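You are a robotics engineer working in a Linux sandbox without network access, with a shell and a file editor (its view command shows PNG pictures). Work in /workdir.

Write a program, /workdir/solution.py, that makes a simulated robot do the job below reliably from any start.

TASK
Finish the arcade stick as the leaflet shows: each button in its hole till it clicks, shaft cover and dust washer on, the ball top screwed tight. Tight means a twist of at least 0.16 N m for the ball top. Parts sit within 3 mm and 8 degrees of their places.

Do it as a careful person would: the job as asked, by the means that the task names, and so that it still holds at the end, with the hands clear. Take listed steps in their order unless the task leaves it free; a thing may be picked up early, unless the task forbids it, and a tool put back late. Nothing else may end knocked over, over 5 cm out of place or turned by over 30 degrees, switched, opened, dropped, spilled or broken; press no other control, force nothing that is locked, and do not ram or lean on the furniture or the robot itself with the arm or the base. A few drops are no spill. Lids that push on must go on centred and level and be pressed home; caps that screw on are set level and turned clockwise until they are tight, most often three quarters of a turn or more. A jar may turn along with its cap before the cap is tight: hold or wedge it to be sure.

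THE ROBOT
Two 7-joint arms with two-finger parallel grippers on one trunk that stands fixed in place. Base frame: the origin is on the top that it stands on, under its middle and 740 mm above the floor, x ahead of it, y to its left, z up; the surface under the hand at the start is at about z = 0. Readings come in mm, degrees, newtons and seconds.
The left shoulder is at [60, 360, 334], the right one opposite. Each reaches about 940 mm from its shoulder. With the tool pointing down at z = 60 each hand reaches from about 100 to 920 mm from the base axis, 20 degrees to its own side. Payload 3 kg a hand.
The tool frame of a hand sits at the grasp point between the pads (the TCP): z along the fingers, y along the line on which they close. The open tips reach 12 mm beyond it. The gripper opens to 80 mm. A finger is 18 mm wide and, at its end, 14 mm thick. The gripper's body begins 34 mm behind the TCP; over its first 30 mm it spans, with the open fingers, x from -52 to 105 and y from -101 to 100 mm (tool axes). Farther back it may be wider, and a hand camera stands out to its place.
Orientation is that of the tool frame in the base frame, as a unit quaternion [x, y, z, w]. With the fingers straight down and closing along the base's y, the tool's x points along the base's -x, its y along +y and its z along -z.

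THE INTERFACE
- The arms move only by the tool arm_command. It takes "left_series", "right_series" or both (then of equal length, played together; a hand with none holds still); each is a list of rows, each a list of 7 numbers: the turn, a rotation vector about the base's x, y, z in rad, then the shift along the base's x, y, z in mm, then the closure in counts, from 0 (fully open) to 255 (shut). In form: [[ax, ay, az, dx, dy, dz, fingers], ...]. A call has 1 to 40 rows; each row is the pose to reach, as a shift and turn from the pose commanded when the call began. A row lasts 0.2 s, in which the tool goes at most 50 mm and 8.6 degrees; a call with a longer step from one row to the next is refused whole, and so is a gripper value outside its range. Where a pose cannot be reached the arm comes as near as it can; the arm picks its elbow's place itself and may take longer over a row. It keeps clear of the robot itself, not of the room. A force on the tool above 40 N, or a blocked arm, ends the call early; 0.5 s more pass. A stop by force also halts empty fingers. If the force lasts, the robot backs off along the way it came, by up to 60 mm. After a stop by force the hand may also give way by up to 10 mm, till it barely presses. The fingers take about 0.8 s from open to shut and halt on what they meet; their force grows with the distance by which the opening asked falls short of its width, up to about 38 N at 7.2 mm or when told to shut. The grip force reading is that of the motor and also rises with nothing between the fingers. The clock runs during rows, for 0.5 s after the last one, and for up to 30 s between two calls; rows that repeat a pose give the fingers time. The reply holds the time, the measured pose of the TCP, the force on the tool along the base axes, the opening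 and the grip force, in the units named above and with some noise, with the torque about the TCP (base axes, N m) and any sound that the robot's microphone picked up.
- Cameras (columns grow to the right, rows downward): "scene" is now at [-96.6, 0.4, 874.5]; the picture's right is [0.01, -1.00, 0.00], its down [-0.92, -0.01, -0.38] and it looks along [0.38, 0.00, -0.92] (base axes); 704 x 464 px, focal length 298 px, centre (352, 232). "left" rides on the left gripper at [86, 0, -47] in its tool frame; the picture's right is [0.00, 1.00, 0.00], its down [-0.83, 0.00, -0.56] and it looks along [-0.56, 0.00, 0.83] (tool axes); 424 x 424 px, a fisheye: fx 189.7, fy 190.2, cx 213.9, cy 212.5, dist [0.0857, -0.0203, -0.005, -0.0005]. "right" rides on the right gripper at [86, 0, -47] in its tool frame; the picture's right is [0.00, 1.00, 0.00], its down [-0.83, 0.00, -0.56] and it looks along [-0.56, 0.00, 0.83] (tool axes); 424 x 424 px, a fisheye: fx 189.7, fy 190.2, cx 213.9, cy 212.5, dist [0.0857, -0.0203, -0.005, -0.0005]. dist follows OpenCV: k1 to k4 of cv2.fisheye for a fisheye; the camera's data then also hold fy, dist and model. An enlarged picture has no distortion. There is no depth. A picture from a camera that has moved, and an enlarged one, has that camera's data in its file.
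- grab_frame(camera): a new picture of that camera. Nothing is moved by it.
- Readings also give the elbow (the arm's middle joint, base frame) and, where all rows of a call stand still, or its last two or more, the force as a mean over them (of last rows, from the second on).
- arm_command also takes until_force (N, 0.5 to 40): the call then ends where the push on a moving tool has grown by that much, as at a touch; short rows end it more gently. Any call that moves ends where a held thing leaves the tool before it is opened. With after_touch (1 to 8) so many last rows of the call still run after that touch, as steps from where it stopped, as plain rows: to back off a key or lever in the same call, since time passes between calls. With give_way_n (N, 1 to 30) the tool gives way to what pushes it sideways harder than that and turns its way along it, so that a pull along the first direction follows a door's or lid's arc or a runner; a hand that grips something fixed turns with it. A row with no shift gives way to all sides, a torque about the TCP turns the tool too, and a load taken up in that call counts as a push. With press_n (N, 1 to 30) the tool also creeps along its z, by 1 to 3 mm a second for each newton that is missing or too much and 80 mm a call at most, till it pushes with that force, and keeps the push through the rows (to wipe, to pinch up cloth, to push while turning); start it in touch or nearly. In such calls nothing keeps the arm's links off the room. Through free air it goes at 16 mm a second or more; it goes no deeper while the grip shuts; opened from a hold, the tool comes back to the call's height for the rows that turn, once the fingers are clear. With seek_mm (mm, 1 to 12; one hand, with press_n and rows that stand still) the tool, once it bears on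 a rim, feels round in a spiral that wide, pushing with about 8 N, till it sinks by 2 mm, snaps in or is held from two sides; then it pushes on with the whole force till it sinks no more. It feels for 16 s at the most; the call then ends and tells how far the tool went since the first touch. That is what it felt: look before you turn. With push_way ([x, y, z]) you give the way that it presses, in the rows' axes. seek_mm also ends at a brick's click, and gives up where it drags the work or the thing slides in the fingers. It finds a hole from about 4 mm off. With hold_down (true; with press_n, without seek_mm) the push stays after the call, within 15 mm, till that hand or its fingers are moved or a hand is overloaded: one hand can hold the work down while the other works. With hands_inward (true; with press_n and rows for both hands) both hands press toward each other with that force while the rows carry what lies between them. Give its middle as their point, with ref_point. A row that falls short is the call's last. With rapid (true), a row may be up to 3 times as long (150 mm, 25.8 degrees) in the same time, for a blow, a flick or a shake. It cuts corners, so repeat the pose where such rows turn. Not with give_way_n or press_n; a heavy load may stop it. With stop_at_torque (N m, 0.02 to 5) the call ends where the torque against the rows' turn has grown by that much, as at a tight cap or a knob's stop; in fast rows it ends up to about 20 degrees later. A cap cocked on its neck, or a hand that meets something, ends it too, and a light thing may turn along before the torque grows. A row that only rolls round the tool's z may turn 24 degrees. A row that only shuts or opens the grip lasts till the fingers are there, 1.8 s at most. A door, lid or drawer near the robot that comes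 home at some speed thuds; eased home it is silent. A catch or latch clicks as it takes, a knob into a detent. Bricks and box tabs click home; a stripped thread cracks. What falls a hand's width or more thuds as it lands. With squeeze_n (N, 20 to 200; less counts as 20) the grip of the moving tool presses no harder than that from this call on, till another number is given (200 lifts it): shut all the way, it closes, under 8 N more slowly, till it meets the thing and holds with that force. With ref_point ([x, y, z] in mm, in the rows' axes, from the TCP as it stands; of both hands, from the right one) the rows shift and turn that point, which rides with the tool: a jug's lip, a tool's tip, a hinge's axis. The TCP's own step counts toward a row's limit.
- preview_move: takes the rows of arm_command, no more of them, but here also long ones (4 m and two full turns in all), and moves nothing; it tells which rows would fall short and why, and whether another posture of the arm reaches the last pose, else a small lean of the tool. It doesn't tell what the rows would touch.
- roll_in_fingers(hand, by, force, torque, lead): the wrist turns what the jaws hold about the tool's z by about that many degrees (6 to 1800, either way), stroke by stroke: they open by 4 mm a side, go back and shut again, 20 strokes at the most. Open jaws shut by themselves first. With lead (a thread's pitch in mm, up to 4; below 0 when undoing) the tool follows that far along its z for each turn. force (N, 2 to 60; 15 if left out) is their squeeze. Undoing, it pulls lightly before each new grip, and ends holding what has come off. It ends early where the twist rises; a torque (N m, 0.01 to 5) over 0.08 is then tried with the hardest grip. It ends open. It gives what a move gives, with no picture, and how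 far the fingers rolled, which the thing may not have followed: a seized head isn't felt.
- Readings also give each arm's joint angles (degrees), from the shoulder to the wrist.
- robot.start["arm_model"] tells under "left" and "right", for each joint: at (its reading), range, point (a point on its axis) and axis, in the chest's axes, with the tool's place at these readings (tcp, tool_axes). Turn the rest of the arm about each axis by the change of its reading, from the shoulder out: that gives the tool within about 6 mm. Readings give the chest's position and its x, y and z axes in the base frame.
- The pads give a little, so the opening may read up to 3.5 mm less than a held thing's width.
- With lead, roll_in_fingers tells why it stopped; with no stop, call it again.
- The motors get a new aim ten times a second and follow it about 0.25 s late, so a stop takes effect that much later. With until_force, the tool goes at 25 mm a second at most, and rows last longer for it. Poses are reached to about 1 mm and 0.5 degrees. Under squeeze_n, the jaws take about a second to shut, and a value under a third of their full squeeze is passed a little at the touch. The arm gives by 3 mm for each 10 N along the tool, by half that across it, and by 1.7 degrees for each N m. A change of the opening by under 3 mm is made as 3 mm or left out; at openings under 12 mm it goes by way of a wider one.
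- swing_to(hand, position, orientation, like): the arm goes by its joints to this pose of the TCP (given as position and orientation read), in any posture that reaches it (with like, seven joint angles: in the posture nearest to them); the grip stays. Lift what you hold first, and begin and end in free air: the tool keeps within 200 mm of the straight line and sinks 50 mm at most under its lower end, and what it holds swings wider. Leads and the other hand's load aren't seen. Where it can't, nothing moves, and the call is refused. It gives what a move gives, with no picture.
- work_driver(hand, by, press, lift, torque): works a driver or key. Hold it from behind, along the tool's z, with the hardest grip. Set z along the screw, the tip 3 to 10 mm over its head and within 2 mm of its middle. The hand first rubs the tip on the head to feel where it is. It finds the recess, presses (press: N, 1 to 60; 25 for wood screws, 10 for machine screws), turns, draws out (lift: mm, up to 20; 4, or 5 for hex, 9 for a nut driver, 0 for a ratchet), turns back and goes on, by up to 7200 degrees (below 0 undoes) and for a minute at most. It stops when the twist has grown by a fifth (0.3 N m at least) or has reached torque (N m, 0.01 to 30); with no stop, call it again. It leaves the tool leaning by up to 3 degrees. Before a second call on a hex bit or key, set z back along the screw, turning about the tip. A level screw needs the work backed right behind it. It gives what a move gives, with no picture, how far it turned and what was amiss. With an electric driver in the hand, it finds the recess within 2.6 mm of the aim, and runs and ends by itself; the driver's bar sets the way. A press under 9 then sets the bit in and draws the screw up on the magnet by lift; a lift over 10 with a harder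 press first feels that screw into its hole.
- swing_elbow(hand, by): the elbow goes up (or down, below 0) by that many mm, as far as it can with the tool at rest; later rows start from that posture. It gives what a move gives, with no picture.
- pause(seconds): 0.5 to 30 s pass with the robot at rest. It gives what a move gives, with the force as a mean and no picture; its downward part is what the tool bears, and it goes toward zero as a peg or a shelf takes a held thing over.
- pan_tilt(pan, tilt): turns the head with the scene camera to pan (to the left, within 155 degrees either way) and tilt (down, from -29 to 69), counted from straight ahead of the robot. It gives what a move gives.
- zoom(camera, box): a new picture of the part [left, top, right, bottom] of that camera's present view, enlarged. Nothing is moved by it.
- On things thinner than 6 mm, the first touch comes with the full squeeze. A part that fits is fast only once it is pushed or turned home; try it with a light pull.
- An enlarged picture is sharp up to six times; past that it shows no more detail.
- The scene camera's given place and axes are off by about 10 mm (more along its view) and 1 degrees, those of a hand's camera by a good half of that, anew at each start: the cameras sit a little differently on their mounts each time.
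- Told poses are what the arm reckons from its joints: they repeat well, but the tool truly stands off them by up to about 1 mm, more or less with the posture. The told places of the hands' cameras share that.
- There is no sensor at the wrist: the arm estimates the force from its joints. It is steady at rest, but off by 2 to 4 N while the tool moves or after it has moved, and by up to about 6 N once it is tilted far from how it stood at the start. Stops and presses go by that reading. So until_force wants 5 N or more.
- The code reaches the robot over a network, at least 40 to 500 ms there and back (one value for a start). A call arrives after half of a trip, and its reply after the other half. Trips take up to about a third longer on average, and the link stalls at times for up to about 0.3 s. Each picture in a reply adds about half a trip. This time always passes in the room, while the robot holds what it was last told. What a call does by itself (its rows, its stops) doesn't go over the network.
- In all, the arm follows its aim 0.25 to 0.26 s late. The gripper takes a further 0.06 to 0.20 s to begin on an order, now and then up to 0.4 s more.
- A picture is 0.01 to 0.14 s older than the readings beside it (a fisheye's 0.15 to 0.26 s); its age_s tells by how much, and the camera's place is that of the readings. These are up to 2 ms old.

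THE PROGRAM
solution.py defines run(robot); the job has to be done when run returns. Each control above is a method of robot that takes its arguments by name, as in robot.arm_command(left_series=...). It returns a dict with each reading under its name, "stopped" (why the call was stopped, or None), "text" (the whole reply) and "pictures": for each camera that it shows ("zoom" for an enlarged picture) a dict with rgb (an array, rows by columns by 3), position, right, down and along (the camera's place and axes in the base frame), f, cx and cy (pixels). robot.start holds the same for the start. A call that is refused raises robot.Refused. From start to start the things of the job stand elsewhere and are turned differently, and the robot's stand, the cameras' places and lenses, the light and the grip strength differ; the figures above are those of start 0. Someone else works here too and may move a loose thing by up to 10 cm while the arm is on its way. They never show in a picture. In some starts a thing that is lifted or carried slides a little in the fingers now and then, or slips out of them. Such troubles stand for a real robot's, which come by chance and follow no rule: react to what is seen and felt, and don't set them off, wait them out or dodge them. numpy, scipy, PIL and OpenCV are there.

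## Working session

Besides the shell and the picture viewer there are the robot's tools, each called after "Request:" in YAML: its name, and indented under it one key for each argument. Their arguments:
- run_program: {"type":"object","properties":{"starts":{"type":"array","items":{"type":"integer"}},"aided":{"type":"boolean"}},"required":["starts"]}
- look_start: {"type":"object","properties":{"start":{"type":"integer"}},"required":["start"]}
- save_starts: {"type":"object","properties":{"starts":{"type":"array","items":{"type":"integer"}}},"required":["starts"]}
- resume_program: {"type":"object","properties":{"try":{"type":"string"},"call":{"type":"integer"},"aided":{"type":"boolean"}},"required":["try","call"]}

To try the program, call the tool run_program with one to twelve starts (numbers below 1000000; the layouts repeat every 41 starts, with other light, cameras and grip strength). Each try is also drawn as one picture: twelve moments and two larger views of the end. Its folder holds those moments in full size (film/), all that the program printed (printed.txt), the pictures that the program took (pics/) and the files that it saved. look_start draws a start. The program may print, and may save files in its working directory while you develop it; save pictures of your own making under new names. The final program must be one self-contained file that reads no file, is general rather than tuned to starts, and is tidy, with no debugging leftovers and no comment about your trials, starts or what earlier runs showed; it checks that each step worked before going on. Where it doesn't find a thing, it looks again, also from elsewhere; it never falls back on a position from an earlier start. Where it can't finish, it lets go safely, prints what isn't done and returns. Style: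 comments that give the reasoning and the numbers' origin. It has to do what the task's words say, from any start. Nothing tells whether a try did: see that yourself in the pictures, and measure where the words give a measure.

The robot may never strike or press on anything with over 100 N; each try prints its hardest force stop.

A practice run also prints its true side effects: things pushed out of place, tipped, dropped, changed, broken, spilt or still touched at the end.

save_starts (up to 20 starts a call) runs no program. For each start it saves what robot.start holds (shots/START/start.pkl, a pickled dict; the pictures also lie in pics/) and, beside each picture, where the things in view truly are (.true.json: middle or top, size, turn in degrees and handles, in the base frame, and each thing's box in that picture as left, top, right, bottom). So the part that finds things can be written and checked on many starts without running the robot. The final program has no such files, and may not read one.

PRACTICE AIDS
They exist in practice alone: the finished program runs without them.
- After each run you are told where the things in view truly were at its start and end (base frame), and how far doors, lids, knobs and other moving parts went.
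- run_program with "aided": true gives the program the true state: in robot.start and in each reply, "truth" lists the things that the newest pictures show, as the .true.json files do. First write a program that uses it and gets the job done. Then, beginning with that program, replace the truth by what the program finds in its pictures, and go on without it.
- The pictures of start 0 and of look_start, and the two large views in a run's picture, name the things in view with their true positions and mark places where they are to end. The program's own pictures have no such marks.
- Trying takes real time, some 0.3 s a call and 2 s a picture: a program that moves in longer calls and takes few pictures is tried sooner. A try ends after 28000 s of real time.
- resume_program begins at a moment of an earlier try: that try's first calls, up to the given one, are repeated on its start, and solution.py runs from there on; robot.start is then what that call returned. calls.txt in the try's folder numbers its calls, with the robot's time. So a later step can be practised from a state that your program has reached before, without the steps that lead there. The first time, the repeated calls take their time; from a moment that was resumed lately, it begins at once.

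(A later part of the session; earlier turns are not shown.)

View /workdir/pics/a.png

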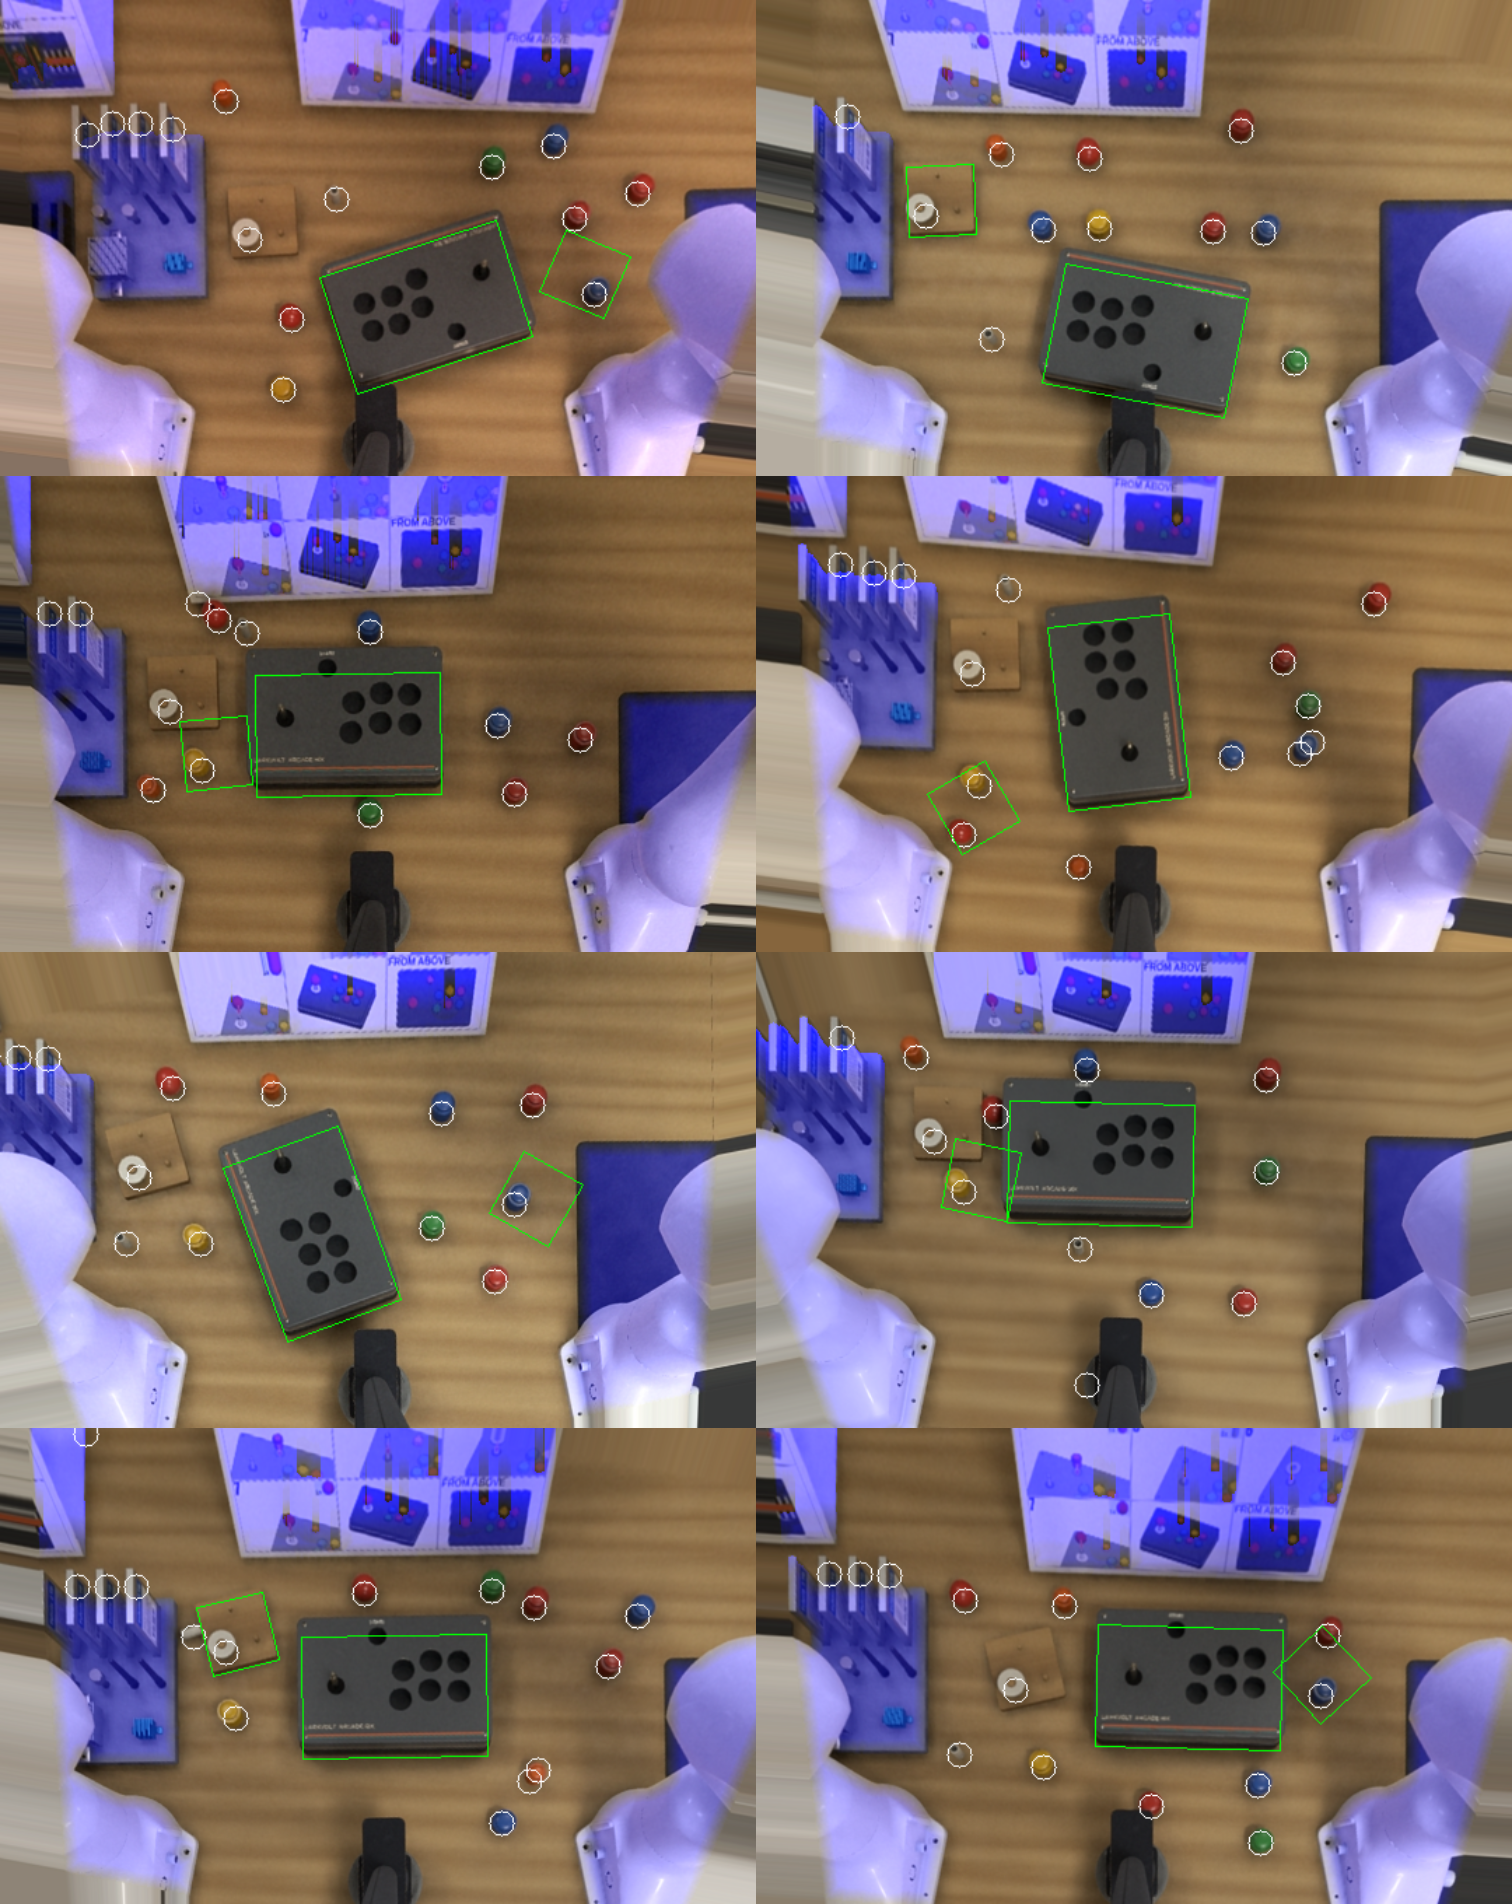

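```bash
cd /workdir; ls; ls src dev runs; wc -l src/*.py dev/*.py; cat src/a_geometry.py src/b_things.py
```

```text
__pycache__
dev
pics
runs
shots
solution.py
src
start0
tools
dev:
ba1.pkl
ba1.py
base.py
build.sh
chroma.py
hook.py
lib.py
picio.py
prof.py
t1.py
t2.py
t3.py
t4.py
x1.py

runs:
001_start0
003_start14
003_start17
003_start18
003_start6
004_start0
005_start0
006_start0
007_start0
008_start11
008_start16
008_start18
008_start4
008_start5
008_start7
009_start0
010_start0
011_start0
012_start0
013_start1
013_start10
013_start14
013_start17
013_start18
013_start4
013_start6
013_start9
014_start0

src:
a_geometry.py
b_things.py
c_vision.py
d_arms.py
e_table.py
  117 src/a_geometry.py
  214 src/b_things.py
  149 src/c_vision.py
  176 src/d_arms.py
  142 src/e_table.py
   55 dev/ba1.py
   66 dev/base.py
   16 dev/chroma.py
   27 dev/hook.py
   26 dev/lib.py
   27 dev/picio.py
   24 dev/prof.py
   22 dev/t1.py
    6 dev/t2.py
   32 dev/t3.py
   15 dev/t4.py
   33 dev/x1.py
 1147 total
"""Finish the arcade stick: seven buttons, shaft cover, dust washer and ball top.

The scene camera maps the table. The hand cameras, first calibrated on the holes of the case,
measure each part before it is taken, again in the fingers, and again where it was put. A part
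that cannot go in as it is held is set down upright on a free spot and taken anew.
Lengths are in mm, angles in degrees, forces in N; places are in the base frame.
"""
import copy
from collections import namedtuple

import cv2
import numpy as np
from scipy.spatial.transform import Rotation

# ------------------------------------------------------------------------------------ geometry

EX, EY, UP = np.eye(3)


def unit(v):
    return v / (np.linalg.norm(v, axis=-1, keepdims=True) + 1e-12)


def distance(a, b):
    return float(np.linalg.norm(np.subtract(a, b)))


def angle(a, b):
    return float(np.degrees(np.arccos(np.clip(unit(a) @ unit(b), -1, 1))))


def wrap(degrees):
    return (degrees + 180) % 360 - 180


def heading(v):
    return float(np.degrees(np.arctan2(v[1], v[0])))


def spin(vector):
    return Rotation.from_rotvec(vector).as_matrix()


def turn(axis, degrees):
    return spin(np.radians(degrees) * axis)


def axes_about(z):
    """Right-handed axes (columns) whose third is z."""
    z = unit(z)
    x = unit(np.cross(EY if abs(z[1]) < 0.9 else EX, z))
    return np.column_stack([x, np.cross(z, x), z])


def at_height(point, z):
    return np.array([point[0], point[1], z], float)


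def circle(count):
    a = np.linspace(0, 2 * np.pi, count, endpoint=False)
    return np.column_stack([np.cos(a), np.sin(a), np.zeros(count)])


def grid(*ticks):
    return np.stack(np.meshgrid(*ticks, indexing="ij"), -1).reshape(-1, len(ticks))


def disc(radius):
    """A round kernel; the radius is in pixels."""
    size = 2 * int(round(radius)) + 1
    return cv2.getStructuringElement(cv2.MORPH_ELLIPSE, (size, size))


class Body:
    """Something with a place (at) and axes of its own (the columns of axes)."""

    def __init__(self, at, axes=np.eye(3)):
        self.at, self.axes = np.array(at, float), axes

    def local(self, points):
        return (points - self.at) @ self.axes

    def world(self, points):
        return self.at + np.asarray(points) @ self.axes.T

    def placed(self, at, axes=None):
        other = copy.copy(self)
        other.at, other.axes = np.array(at, float), self.axes if axes is None else axes
        return other

    def moved(self, step):
        """Shifted by step[:3] and turned about its own place by the rotation vector step[3:]."""
        return self.placed(self.at + step[:3], spin(step[3:]) @ self.axes)

    def seen_from(self, frame):
        return self.placed(frame.local(self.at), frame.axes.T @ self.axes)

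    def carried_by(self, frame):
        return self.placed(frame.world(self.at), frame.axes @ self.axes)


class Box(Body):
    def __init__(self, x, y, z):
        spans = np.sort(np.array([x, y, z], float))
        super().__init__(spans.mean(1))
        self.half = (spans[:, 1] - spans[:, 0]) / 2

    def blocks(self, points, eye):
        """Whether it stands between each point and the eye."""
        start = self.local(points)
        way = self.local(eye) - start + 1e-9
        first, last = np.sort([(-self.half - start) / way, (self.half - start) / way], 0)
        return np.maximum(first.max(-1), 0) < np.minimum(last.min(-1), 1)

    def skin(self, spacing):
        points = grid(*[np.linspace(-h, h, int(np.ceil(2 * h / spacing)) + 1) for h in self.half])
        return self.world(points[np.isclose(np.abs(points), self.half).any(1)])


# ---------------------------------------------------------------------------------- the things

class Shape:
    """A turned shape: its outer profile as (radius, height above its middle), from the foot up.

    grip is the height at which the pads take it, topple the tilt from which it still settles
    upright when let go (about half of its tipping angle), bore the radius of a through hole.
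    """

    def __init__(self, profile, grip, topple, bore=0.):
        self.r, self.h = np.array(profile, float).T
        self.grip, self.topple, self.bore = grip, topple, bore
        self.radius, self.foot, self.top = self.r.max(), self.h[0], self.h[-1]


def button_shape(less):
    """Body, flange and domed cap; the small button is the large one with 3 mm less radius."""
    profile = [(13.3, 0), (14.75, 1.5), (14.75, 20.4), (16.5, 20.4), (16.5, 24), (15.5, 24.8),
               (12.4, 24.8), (12.4, 27.2), (11.3, 28.1), (5, 29.1)]
    return Shape([(r - less, h - 14.5) for r, h in profile], grip=7.7, topple=15)


# All sizes were measured in calibrated pictures of the parts.
LARGE, SMALL = button_shape(0), button_shape(3)
TUBE = Shape([(6.5, -13.5), (6.5, 13.5)], grip=6, topple=7, bore=4.8)
RING = Shape([(19, -1), (19, 1)], grip=0, topple=40, bore=7.2)
# The ball is a sphere of 35 mm, cut flat 15.5 mm under its middle, where its hole is.
SPHERE = Shape([(17.5 * np.cos(a), 17.5 * np.sin(a)) for a in np.linspace(-1.088, 1.56, 22)],
               grip=0, topple=12)
SHAFT = Shape([(4.5, 0), (4.5, 28), (3, 28), (3, 37)], grip=0, topple=0)

Kind = namedtuple("Kind", "name colour shape")
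RED, YELLOW, BLUE, GREEN = (Kind(f"{colour} button", colour, LARGE)
                            for colour in ("red", "yellow", "blue", "green"))
ORANGE = Kind("orange button", "orange", SMALL)
COVER = Kind("shaft cover", "white", TUBE)
WASHER = Kind("dust washer", "white", RING)
BALL = Kind("ball top", "red", SPHERE)
STICK = Kind("shaft", "white", SHAFT)

# The leaflet's steps in its order. A seat is where the part's middle ends, from the middle of
# the panel: to the right, toward the START hole, and up.
Step = namedtuple("Step", "kind seat")
STEPS = [Step(RED, (86, 22, -5.9)), Step(YELLOW, (49, 24, -5.9)), Step(BLUE, (12, 12, -5.9)),
         Step(BLUE, (86, -17, -5.9)), Step(RED, (47, -15, -5.9)), Step(GREEN, (8, -27, -5.9)),
         Step(ORANGE, (-22, 58, -5.9)),
         Step(COVER, (-78, -8, 13.5)), Step(WASHER, (-78, -8, 1)), Step(BALL, (-78, -8, 44))]
BUTTON_STEPS, (COVER_STEP, WASHER_STEP, BALL_STEP) = STEPS[:7], STEPS[7:]
PANEL = 52.5  # height of the panel over the table

# Points on the edges that a camera should see, the directions across them (outward), and the
# colour on their inner side.
Edges = namedtuple("Edges", "points normals colour")


def ring_edges(middle, axes, radius, eye, colour):
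    out = circle(40) @ axes.T
    points = middle + radius * out
    return Edges(points, unit(np.cross(np.cross(axes[:, 2], out), eye - points))
                 * np.sign((eye - middle) @ axes[:, 2]), colour)


def line_edges(start, end, normal, eye, colour):
    points = np.linspace(start, end, int(distance(start, end) / 4))
    across = unit(np.cross(end - start, eye - points))
    return Edges(points, across * np.sign(across @ normal)[:, None], colour)


class Part(Body):
    def __init__(self, kind, at, axis=UP):
        super().__init__(at, axes_about(np.asarray(axis, float)))
        self.kind, self.shape = kind, kind.shape

    @property
    def axis(self):
        return self.axes[:, 2]

    @property
    def foot(self):
        return self.at + self.shape.foot * self.axis

    @property
    def tilt(self):
        tilt = angle(self.axis, UP)
        return min(tilt, 180 - tilt) if self.shape.bore else tilt

    @property
    def depth(self):
        """How far its lowest point lies under its middle."""
        rise = self.axis[2]
        return float((self.shape.r * np.sqrt(max(0., 1 - rise ** 2)) - self.shape.h * rise).max())

    def resting(self, level):
        return self.placed(at_height(self.at, level + self.depth))

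    def skin(self):
        s = self.shape
        rings = zip(np.r_[s.r[0] / 2, s.r, s.r[-1] / 2], np.r_[s.foot, s.h, s.top])
        return self.world(np.vstack([r * circle(16) + h * UP for r, h in rings]))

    def blocks(self, points, eye):
        s, way = self.shape, unit(eye - points)
        nearest = ((self.at - points) * way).sum(1)
        # Starting 1 mm out and allowing 0.2 mm keeps an edge from hiding itself.
        steps = np.maximum(nearest + np.linspace(-1, 1, 25)[:, None] * max(s.radius, s.top), 1)
        p = self.local(points + steps[..., None] * way)
        r = np.hypot(p[..., 0], p[..., 1])
        return ((r < np.interp(p[..., 2], s.h, s.r, left=0, right=0) - 0.2) & (r > s.bore)).any(0)

    def edges(self, eye):
        """Its outline, where the surface turns away from the eye, and the mouth of its bore."""
        s, e = self.shape, self.local(eye)
        if s is SPHERE:
            sight = axes_about(eye - self.at)
            back = s.radius ** 2 / distance(eye, self.at)
            rim = ring_edges(self.at + back * sight[:, 2], sight,
                             np.sqrt(s.radius ** 2 - back ** 2), eye, self.kind.colour)
            return [rim]
        r, h = np.r_[0, s.r, 0], np.r_[s.foot, s.h, s.top]
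        lengths = np.hypot(np.diff(r), np.diff(h))
        out, up = np.diff(h) / lengths, -np.diff(r) / lengths
        around = circle(56)
        points, normals = [], []
        facing = out[:, None] * (around @ e - r[:-1, None]) + (up * (e[2] - h[:-1]))[:, None] > 0
        for k in range(1, len(lengths)):
            if up[k] * out[k - 1] - out[k] * up[k - 1] > 0:  # a convex corner
                way = around[facing[k - 1] != facing[k]]
                p = r[k] * way + h[k] * UP
                n = unit(np.cross(np.cross(UP, way), e - p))
                mean = (out[k - 1] + out[k]) * way + (up[k - 1] + up[k]) * UP
                points.append(p)
                normals.append(n * np.sign((n * mean).sum(1))[:, None])
        for k in np.flatnonzero(out > 0.3):
            cosine = (r[k] - up[k] * (e[2] - h[k]) / out[k]) / max(np.hypot(*e[:2]), 1e-6)
            for side in (-1, 1) if abs(cosine) < 1 else ():
                way = turn(UP, heading(e) + side * np.degrees(np.arccos(cosine)))[:, 0]
                t = (np.arange(0.75, lengths[k], 1.5) / lengths[k])[:, None]
                points.append((r[k] + t * (r[k + 1] - r[k])) * way
                              + (h[k] + t * (h[k + 1] - h[k])) * UP)
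                normals.append(np.tile(out[k] * way + up[k] * UP, (len(t), 1)))
        points, normals = self.world(np.vstack(points)), np.vstack(normals) @ self.axes.T
        # An edge with the part itself behind it hardly shows.
        shows = ~self.blocks(points + 0.8 * normals, 2 * points - eye)
        found = [Edges(points[shows], normals[shows], self.kind.colour)]
        if s.bore and abs(e[2]) > s.top:
            mouth = self.world(np.sign(e[2]) * s.top * UP)
            found.append(ring_edges(mouth, self.axes, s.bore, eye, "white"))
        return found


class Case(Body):
    """Its place is the middle of its panel. done lists the steps whose parts are on it."""
    HALF = np.array([132., 87.])
    STRIPE = (112., -73.4, 1.4)  # the orange line: half length, place, half width
    DISC = 12.  # radius of the black disc round the shaft

    def __init__(self, at, yaw, done):
        super().__init__(at_height(at, PANEL), turn(UP, yaw))
        self.done = done

    def seated(self, step):
        return Part(step.kind, self.world(step.seat))

    def mouth(self, step):
        return self.world(at_height(step.seat, 0))

    def fittings(self):
        return [self.seated(step) for step in self.done] + [Part(STICK, self.mouth(COVER_STEP))]

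    def block(self):
        x, y = self.HALF
        return Box((-x, x), (-y, y), (-PANEL, -1.5)).carried_by(self)

    def covers(self, point, margin=0.):
        return bool((np.abs(self.local(point)[:2]) < self.HALF + margin).all())

    def blocks(self, points, eye):
        return np.any([thing.blocks(points, eye) for thing in [self.block(), *self.fittings()]], 0)

    def edges(self, eye):
        half, v, width = self.STRIPE
        found = [line_edges(self.world([-half, v + side * width, 0]),
                            self.world([half, v + side * width, 0]),
                            side * self.axes[:, 1], eye, "bright") for side in (-1, 1)]
        for step in BUTTON_STEPS:
            if step in self.done:
                for points, normals, colour in self.seated(step).edges(eye):
                    shows = points[:, 2] > self.at[2]
                    found.append(Edges(points[shows], normals[shows], colour))
            else:
                found.append(ring_edges(self.mouth(step) - 0.7 * UP, self.axes,
                                        step.kind.shape.r[1] + 0.3, eye, "dark"))
        if WASHER_STEP in self.done:
            return found + self.seated(WASHER_STEP).edges(eye)[:1]
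        return found + [ring_edges(self.mouth(COVER_STEP), self.axes, self.DISC, eye, "dark")]


class Board(Body):
    """The wooden board with three pegs on which the washer lies; its place is the washer's peg."""
    X, Y, HEIGHT = (-26., 70.), (-28., 72.), 10.
    PEGS, PEG_HEIGHT = np.array([(0., 0., 0.), (24., 47., 0.), (47., 1., 0.)]), 26.

    def corners(self):
        return self.world([(self.X[i], self.Y[j], 0) for i, j in ((0, 0), (1, 0), (1, 1), (0, 1))])

    def edges(self, eye):
        corners = self.corners() + self.HEIGHT * UP
        return [line_edges(a, b, np.cross(b - a, UP), eye, "white")
                for a, b in zip(corners, np.roll(corners, -1, 0))]

    def blocks(self, points, eye):
        return Box(self.X, self.Y, (0, self.HEIGHT - 1)).carried_by(self).blocks(points, eye)
```

```bash
cd /workdir; cat src/c_vision.py src/d_arms.py
```

```text
# ------------------------------------------------------------------------- measuring by camera

# Colours as (log red/green, log green/blue), which shading hardly changes; read off pictures.
COLOURS = [("table", 0.25, 0.42), ("table", 0.30, 0.58), ("white", 0.02, 0.02),
           ("white", 0.10, 0.12), ("teal", -0.7, 0.0), ("red", 1.0, 0.2), ("red", 1.0, 0.48),
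           ("red", 0.7, 0.1), ("orange", 0.72, 0.78), ("yellow", 0.27, 1.1),
           ("green", -0.45, 0.6), ("blue", -0.3, -0.42)]
COLOUR_NAMES = np.array([c[0] for c in COLOURS])
COLOUR_VALUES = np.array([c[1:] for c in COLOURS], np.float32)


def chroma(rgb):
    logs = np.log(np.maximum(rgb, 0) + 6)  # the 6 tames the grain in dark pixels
    return logs[..., :2] - logs[..., 1:]


def colour_gap(rgb, colour):
    values = COLOUR_VALUES[COLOUR_NAMES == colour]
    return np.linalg.norm(chroma(rgb)[..., None, :] - values, axis=-1).min(-1)


def name_colours(rgb, cast=0.):
    """The name of each pixel's nearest colour."""
    gaps = ((chroma(rgb)[..., None, :] - cast - COLOUR_VALUES) ** 2).sum(-1)
    return COLOUR_NAMES[gaps.argmin(-1)]


class View(Body):
    """A picture without distortion. Its axes are right, down and along; screens are the things
    that may stand in the way of what is looked at."""

    def __init__(self, rgb, at, axes, f, centre, screens=()):
        super().__init__(at, axes)
        self.rgb, self.f, self.centre, self.screens = rgb, f, np.array(centre), list(screens)

    def pixels(self, points):
        p = self.local(points)
        return self.centre + self.f * p[..., :2] / np.maximum(p[..., 2:], 1)

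    def rays(self, pixels):
        p = (np.asarray(pixels) - self.centre) / self.f
        return unit(np.concatenate([p, np.ones_like(p[..., :1])], -1) @ self.axes.T)

    def on_level(self, pixels, z):
        rays = self.rays(pixels)
        return self.at + rays * (z - self.at[2]) / rays[..., 2:]

    def shows(self, points, margin=3):
        pixels = self.pixels(points)
        return ((pixels > margin) & (pixels < np.array(self.rgb.shape[1::-1]) - margin)).all(-1)

    def sample(self, points):
        pixels = (self.pixels(points) - 0.5).astype(np.float32)
        return cv2.remap(self.rgb, pixels, None, cv2.INTER_CUBIC, borderMode=cv2.BORDER_REPLICATE)

    def hidden(self, points, screens):
        blocked = np.zeros(len(points), bool)
        for screen in screens:
            blocked |= screen.blocks(points, self.at)
        return blocked


def trace(view, body, reach, screens=()):
    """Looks across each visible edge of the body, up to reach either way, for the real edge.

    Gives the points, their normals, how far out the real edges lie, and how sure each is (0..1).
    """
    found = [(np.zeros((0, 3)), np.zeros((0, 3)), np.zeros(0), np.zeros(0))]
    groups = body.edges(view.at)
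    every = np.vstack([group.points for group in groups])
    seen = view.shows(every)
    seen[seen] = ~view.hidden(every[seen], [body, *view.screens, *screens])
    ends = np.cumsum([len(group.points) for group in groups])
    for (points, normals, colour), keep in zip(groups, np.split(seen, ends[:-1])):
        if not keep.any():
            continue
        points, normals = points[keep], normals[keep]
        pixel = view.local(points)[:, 2].mean() / view.f
        pace = max(pixel / 2, reach / 16, 0.12)
        count = int(np.ceil(reach / pace)) + 1
        offsets = pace * np.arange(-count, count + 1)

        def across(by):
            rgb = view.sample(points[:, None] + (offsets + by)[:, None] * normals[:, None])
            return np.maximum(cv2.GaussianBlur(rgb, (7, 1), 1.2), 0)

        change = (across(pace) - across(-pace)) / (across(0).mean(1, keepdims=True) + 30)
        if colour in ("dark", "bright"):
            strength = np.maximum(change.sum(-1) * (1 if colour == "dark" else -1), 0)
        else:
            strength = np.abs(change).sum(-1)
        if colour not in ("dark", "bright", "white"):
            # Glare bleaches the outer millimetre of a glossy part, so its colour counts deeper in.
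            inside = np.minimum(*[colour_gap(across(-4 * pace - d), colour) for d in (0, 1.5)])
            strength *= np.clip((colour_gap(across(4 * pace), colour) - inside) / 0.3, 0, 1)
        # Of two like edges the nearer one wins.
        best = np.argmax(strength * np.exp(-0.7 * (offsets / reach) ** 2), 1)
        inner = np.clip(best, 1, len(offsets) - 2)
        before, peak, after = (strength[np.arange(len(best)), inner + k] for k in (-1, 0, 1))
        between = np.clip((after - before) / (4 * peak - 2 * before - 2 * after + 1e-6), -1, 1)
        sure = peak ** 2 / (peak ** 2 + 0.08 ** 2) * (best == inner)  # 0.08 is twice the grain
        found.append((points, normals, offsets[inner] + pace * between, sure))
    return [np.concatenate(column) for column in zip(*found)]


def levers(points, normals, pivot):
    """How far each edge goes outward for a shift of its body, and for a turn about the pivot."""
    return np.hstack([normals, np.cross(points - pivot, normals)])


def robust_step(rows, offsets, sure, reach, spread, strayed):
    """The step that best explains the offsets, with stray edges weighed down. The unknowns have
    already strayed so far from their first guess, which is good to within spread."""
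    scale = max(reach / 4, 0.2)
    step, weights = np.zeros(len(spread)), sure
    for _ in range(6):
        # Neighbouring edge points share their errors, so each counts as good to 1 mm only.
        normal = rows.T @ (weights[:, None] * rows) + np.diag(spread ** -2.)
        step = np.linalg.solve(normal, rows.T @ (weights * offsets) - strayed / spread ** 2)
        weights = sure / (1 + ((offsets - rows @ step) / scale) ** 2) ** 2
    return step


def support(views, body, screens=()):
    """The share of the body's visible edges that the pictures confirm."""
    total = count = 0
    for view in views:
        near = max(0.5, distance(view.at, body.at) / view.f)
        _, _, offsets, sure = trace(view, body, 2.5 * near, screens)
        total += (sure * np.exp(-0.5 * (offsets / near) ** 2)).sum()
        count += len(sure)
    return total / max(count, 30)


def fit(views, body, shift, tilt, reaches=(4, 2.5, 1.5, 1), screens=(), frame=np.eye(3)):
    """Moves the body till its edges lie on those in the pictures. shift and tilt tell how far
    it may be from the guess, along and about the axes of frame."""
    spread = np.r_[np.broadcast_to(shift, 3), np.radians(np.broadcast_to(tilt, 3))]
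    basis, strayed = np.kron(np.eye(2), frame), np.zeros(6)
    for reach in reaches:
        traces = [trace(view, body, reach, screens) for view in views]
        points, normals, offsets, sure = map(np.concatenate, zip(*traces))
        step = robust_step(levers(points, normals, body.at) @ basis, offsets, sure, reach,
                           spread, strayed)
        strayed += step
        body = body.moved(basis @ step)
    return body


# ---------------------------------------------------------------------------- cameras and arms

def told_place(picture):
    axes = np.column_stack([picture["right"], picture["down"], picture["along"]])
    return Body(picture["position"], Rotation.from_matrix(axes).as_matrix())


class Camera:
    """error is how the camera truly stands from its told place: a shift and a turn, own axes."""

    def __init__(self, robot, name):
        self.robot, self.name, self.error = robot, name, np.zeros(6)
        self.lens = robot.start["pictures"][name]
        self.size = np.array(self.lens["rgb"].shape[1::-1], float)
        self.told = told_place(self.lens)

    def true_place(self, told):
        return Body(self.error[:3], spin(self.error[3:])).carried_by(told)

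    def pixels(self, place, points):
        lens, p = self.lens, place.local(points)
        flat = p[:, :2] / np.maximum(p[:, 2:], 1)
        if lens.get("model") == "fisheye":
            r = np.linalg.norm(flat, axis=1, keepdims=True) + 1e-9
            t = np.arctan(r)
            flat *= t * (1 + sum(k * t ** (2 * n + 2) for n, k in enumerate(lens["dist"]))) / r
        return flat * lens["f"] + [lens["cx"], lens["cy"]]

    def zoom(self, points):
        """An enlarged picture that holds these points."""
        pixels = self.pixels(self.true_place(self.told), points)
        low, high = np.clip([pixels.min(0), pixels.max(0)], 0, self.size)
        half = self.size / 2 * np.clip(((high - low) / self.size).max(), 1 / 6, 0.99)
        middle = np.clip((low + high) / 2, half + 1, self.size - half - 1)
        box = np.r_[middle - half, middle + half].tolist()
        picture = self.robot.zoom(camera=self.name, box=box)["pictures"]["zoom"]
        self.told = told_place(picture)
        place = self.true_place(self.told)
        rgb = cv2.GaussianBlur(picture["rgb"].astype(np.float32), (0, 0), 0.7)
        return View(rgb, place.at, place.axes, picture["f"], (picture["cx"], picture["cy"]))


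class Pose(Body):
    """A place of the tool. At yaw 0 and pitch 0 it points down with its camera toward the robot;
    a pitch below 0 leans it toward the camera's side. The jaws always close level."""

    def __init__(self, at, yaw, pitch=0.):
        super().__init__(at, turn(UP, yaw) @ np.diag([-1., 1., -1.]) @ turn(EY, pitch))
        self.yaw, self.pitch = float(yaw), float(pitch)

    def raised(self, by):
        return self.placed(self.at + by * UP)

    def toward(self, other, share):
        return Pose(self.at + share * (other.at - self.at),
                    self.yaw + share * (other.yaw - self.yaw),
                    self.pitch + share * (other.pitch - self.pitch))

    def steps_to(self, other, length, degrees):
        """How many steps of that length or turn it is to the other pose."""
        return max(distance(self.at, other.at) / length,
                   np.hypot(other.yaw - self.yaw, other.pitch - self.pitch) / degrees)


def finger_boxes(opening):
    """Pads and shanks in the tool's frame, as measured in pictures."""
    y = opening / 2
    return [box for s in (-1, 1) for box in (Box((-9, 9), (s * y, s * (y + 15)), (-6, 12)),
                                             Box((-10.5, 10.5), (s * y, s * (y + 26)), (-34, -6)))]


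# The rest of the hand, likewise: its bar, the lug on its back, the camera and its stalk.
HAND_BOXES = [Box((-21, 21), (-104, 101), (-70, -34)), Box((-31, 31), (-104, 101), (-105, -70)),
              Box((-52, -31), (-17, 17), (-87, -47)), Box((72, 110), (-15, 15), (-88, -47)),
              Box((30, 72), (-15, 15), (-110, -80))]


class Arm:
    def __init__(self, robot, side):
        self.robot, self.side, self.sign = robot, side, 1 if side == "left" else -1
        self.shoulder = np.array([60., 360. * self.sign, 334.])
        # Parked here it hides nothing from the scene camera and is out of the other's way.
        self.home = Pose([330, 660 * self.sign, 400], 20 * self.sign)
        self.pose, self.camera, self.closure = Pose(np.zeros(3), 0), Camera(robot, side), 0
        self.mount = self.camera.told.seen_from(self.told_tool(robot.start))
        self.held = None  # the part in the fingers, in the tool's frame
        self.read(robot.start)

    def told_tool(self, reply):
        axes = Rotation.from_quat(reply[f"{self.side}_orientation"]).as_matrix()
        return Body(reply[f"{self.side}_position"], axes)

    def note(self, tool):
        self.tool = tool
        self.camera.told = self.mount.carried_by(tool)
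        yaw = self.pose.yaw + wrap(heading(tool.axes[:, 1]) - 90 - self.pose.yaw)
        along = Pose(tool.at, yaw).axes.T @ tool.axes[:, 2]
        self.pose = Pose(tool.at, yaw, np.degrees(np.arctan2(along[0], along[2])))

    def read(self, reply):
        """Takes in a reply; tells whether the call ran through."""
        self.note(self.told_tool(reply))
        self.text, self.opening = reply["text"], reply[f"{self.side}_gripper_width"]
        self.force = np.array(reply[f"{self.side}_force"])
        return not reply["stopped"] and "out of reach" not in self.text

    def rows(self, poses, start):
        return [[*Rotation.from_matrix(pose.axes @ start.axes.T).as_rotvec().tolist(),
                 *(pose.at - start.at).tolist(), self.closure] for pose in poses]

    def command(self, rows, **options):
        return self.read(self.robot.arm_command(**{f"{self.side}_series": rows}, **options))

    def stay(self, count=1, **options):
        return self.command([[0., 0., 0., 0., 0., 0., self.closure]] * count, **options)

    def go(self, *path, pace=45., **options):
        """Along straight lines through these poses, easing in and out of each, at pace mm a row.
        Rows count from the measured pose, which also takes out any standing error."""
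        poses = []
        for start, end in zip([self.pose, *path], path):
            steps = start.steps_to(end, pace, 7.5)
            ramp = 0.35 if pace > 5 else 1.
            speeds = np.array([1.])
            while speeds.sum() < steps or speeds[0] > ramp:
                count = np.arange(1, len(speeds) + 2)
                speeds = np.minimum(1, ramp * np.minimum(count, count[::-1]))
            poses += [start.toward(end, share) for share in speeds.cumsum() / speeds.sum()]
        poses.append(poses[-1])  # time to settle
        start = self.tool
        for first in range(0, len(poses), 40):
            if not self.command(self.rows(poses[first:first + 40], start), **options):
                return False
            start = poses[first:first + 40][-1]
        return True

    def reaches(self, *path):
        poses = []
        for start, end in zip([self.pose, *path], path):
            count = int(start.steps_to(end, 400, 30)) + 1
            poses += [start.toward(end, (k + 1) / count) for k in range(count)]
        reply = self.robot.preview_move(**{f"{self.side}_series": self.rows(poses, self.tool)})
        return "every row is in reach" in reply["text"]

    def set_jaws(self, opening, **options):
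        self.closure = int(round(255 * (1 - opening / 80)))
        self.stay(**options)

    def look(self, points):
        """An enlarged picture of these points, with the own hand as what may hide them."""
        view = self.camera.zoom(np.asarray(points))
        # The picture tells the orientation more finely than the reading. Its place is taken from
        # the reading, so that what is seen and what is moved share one frame.
        self.note(Body(self.tool.at, self.camera.told.axes @ self.mount.axes.T))
        view.at, view.screens = self.eye(self.tool).at, self.screens()
        return view

    def screens(self):
        return [box.carried_by(self.tool) for box in finger_boxes(self.opening) + HAND_BOXES[:1]]

    def eye(self, pose):
        """The true place of the camera, were the tool at this pose."""
        return self.camera.true_place(self.mount.carried_by(pose))

    def unwound(self, at, yaw):
        """The turn of this yaw that the last joint can take: its range of 328 degrees lies about
        the arm's own heading, 45 degrees inward."""
        middle = heading(at - self.shoulder) - 45 * self.sign
        return middle + wrap(yaw - middle)


def around(point, radius):
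    """Points that frame a ball of this radius, for a picture."""
    return point + radius * unit(grid(*[(-1., 0., 1.)] * 3))
```

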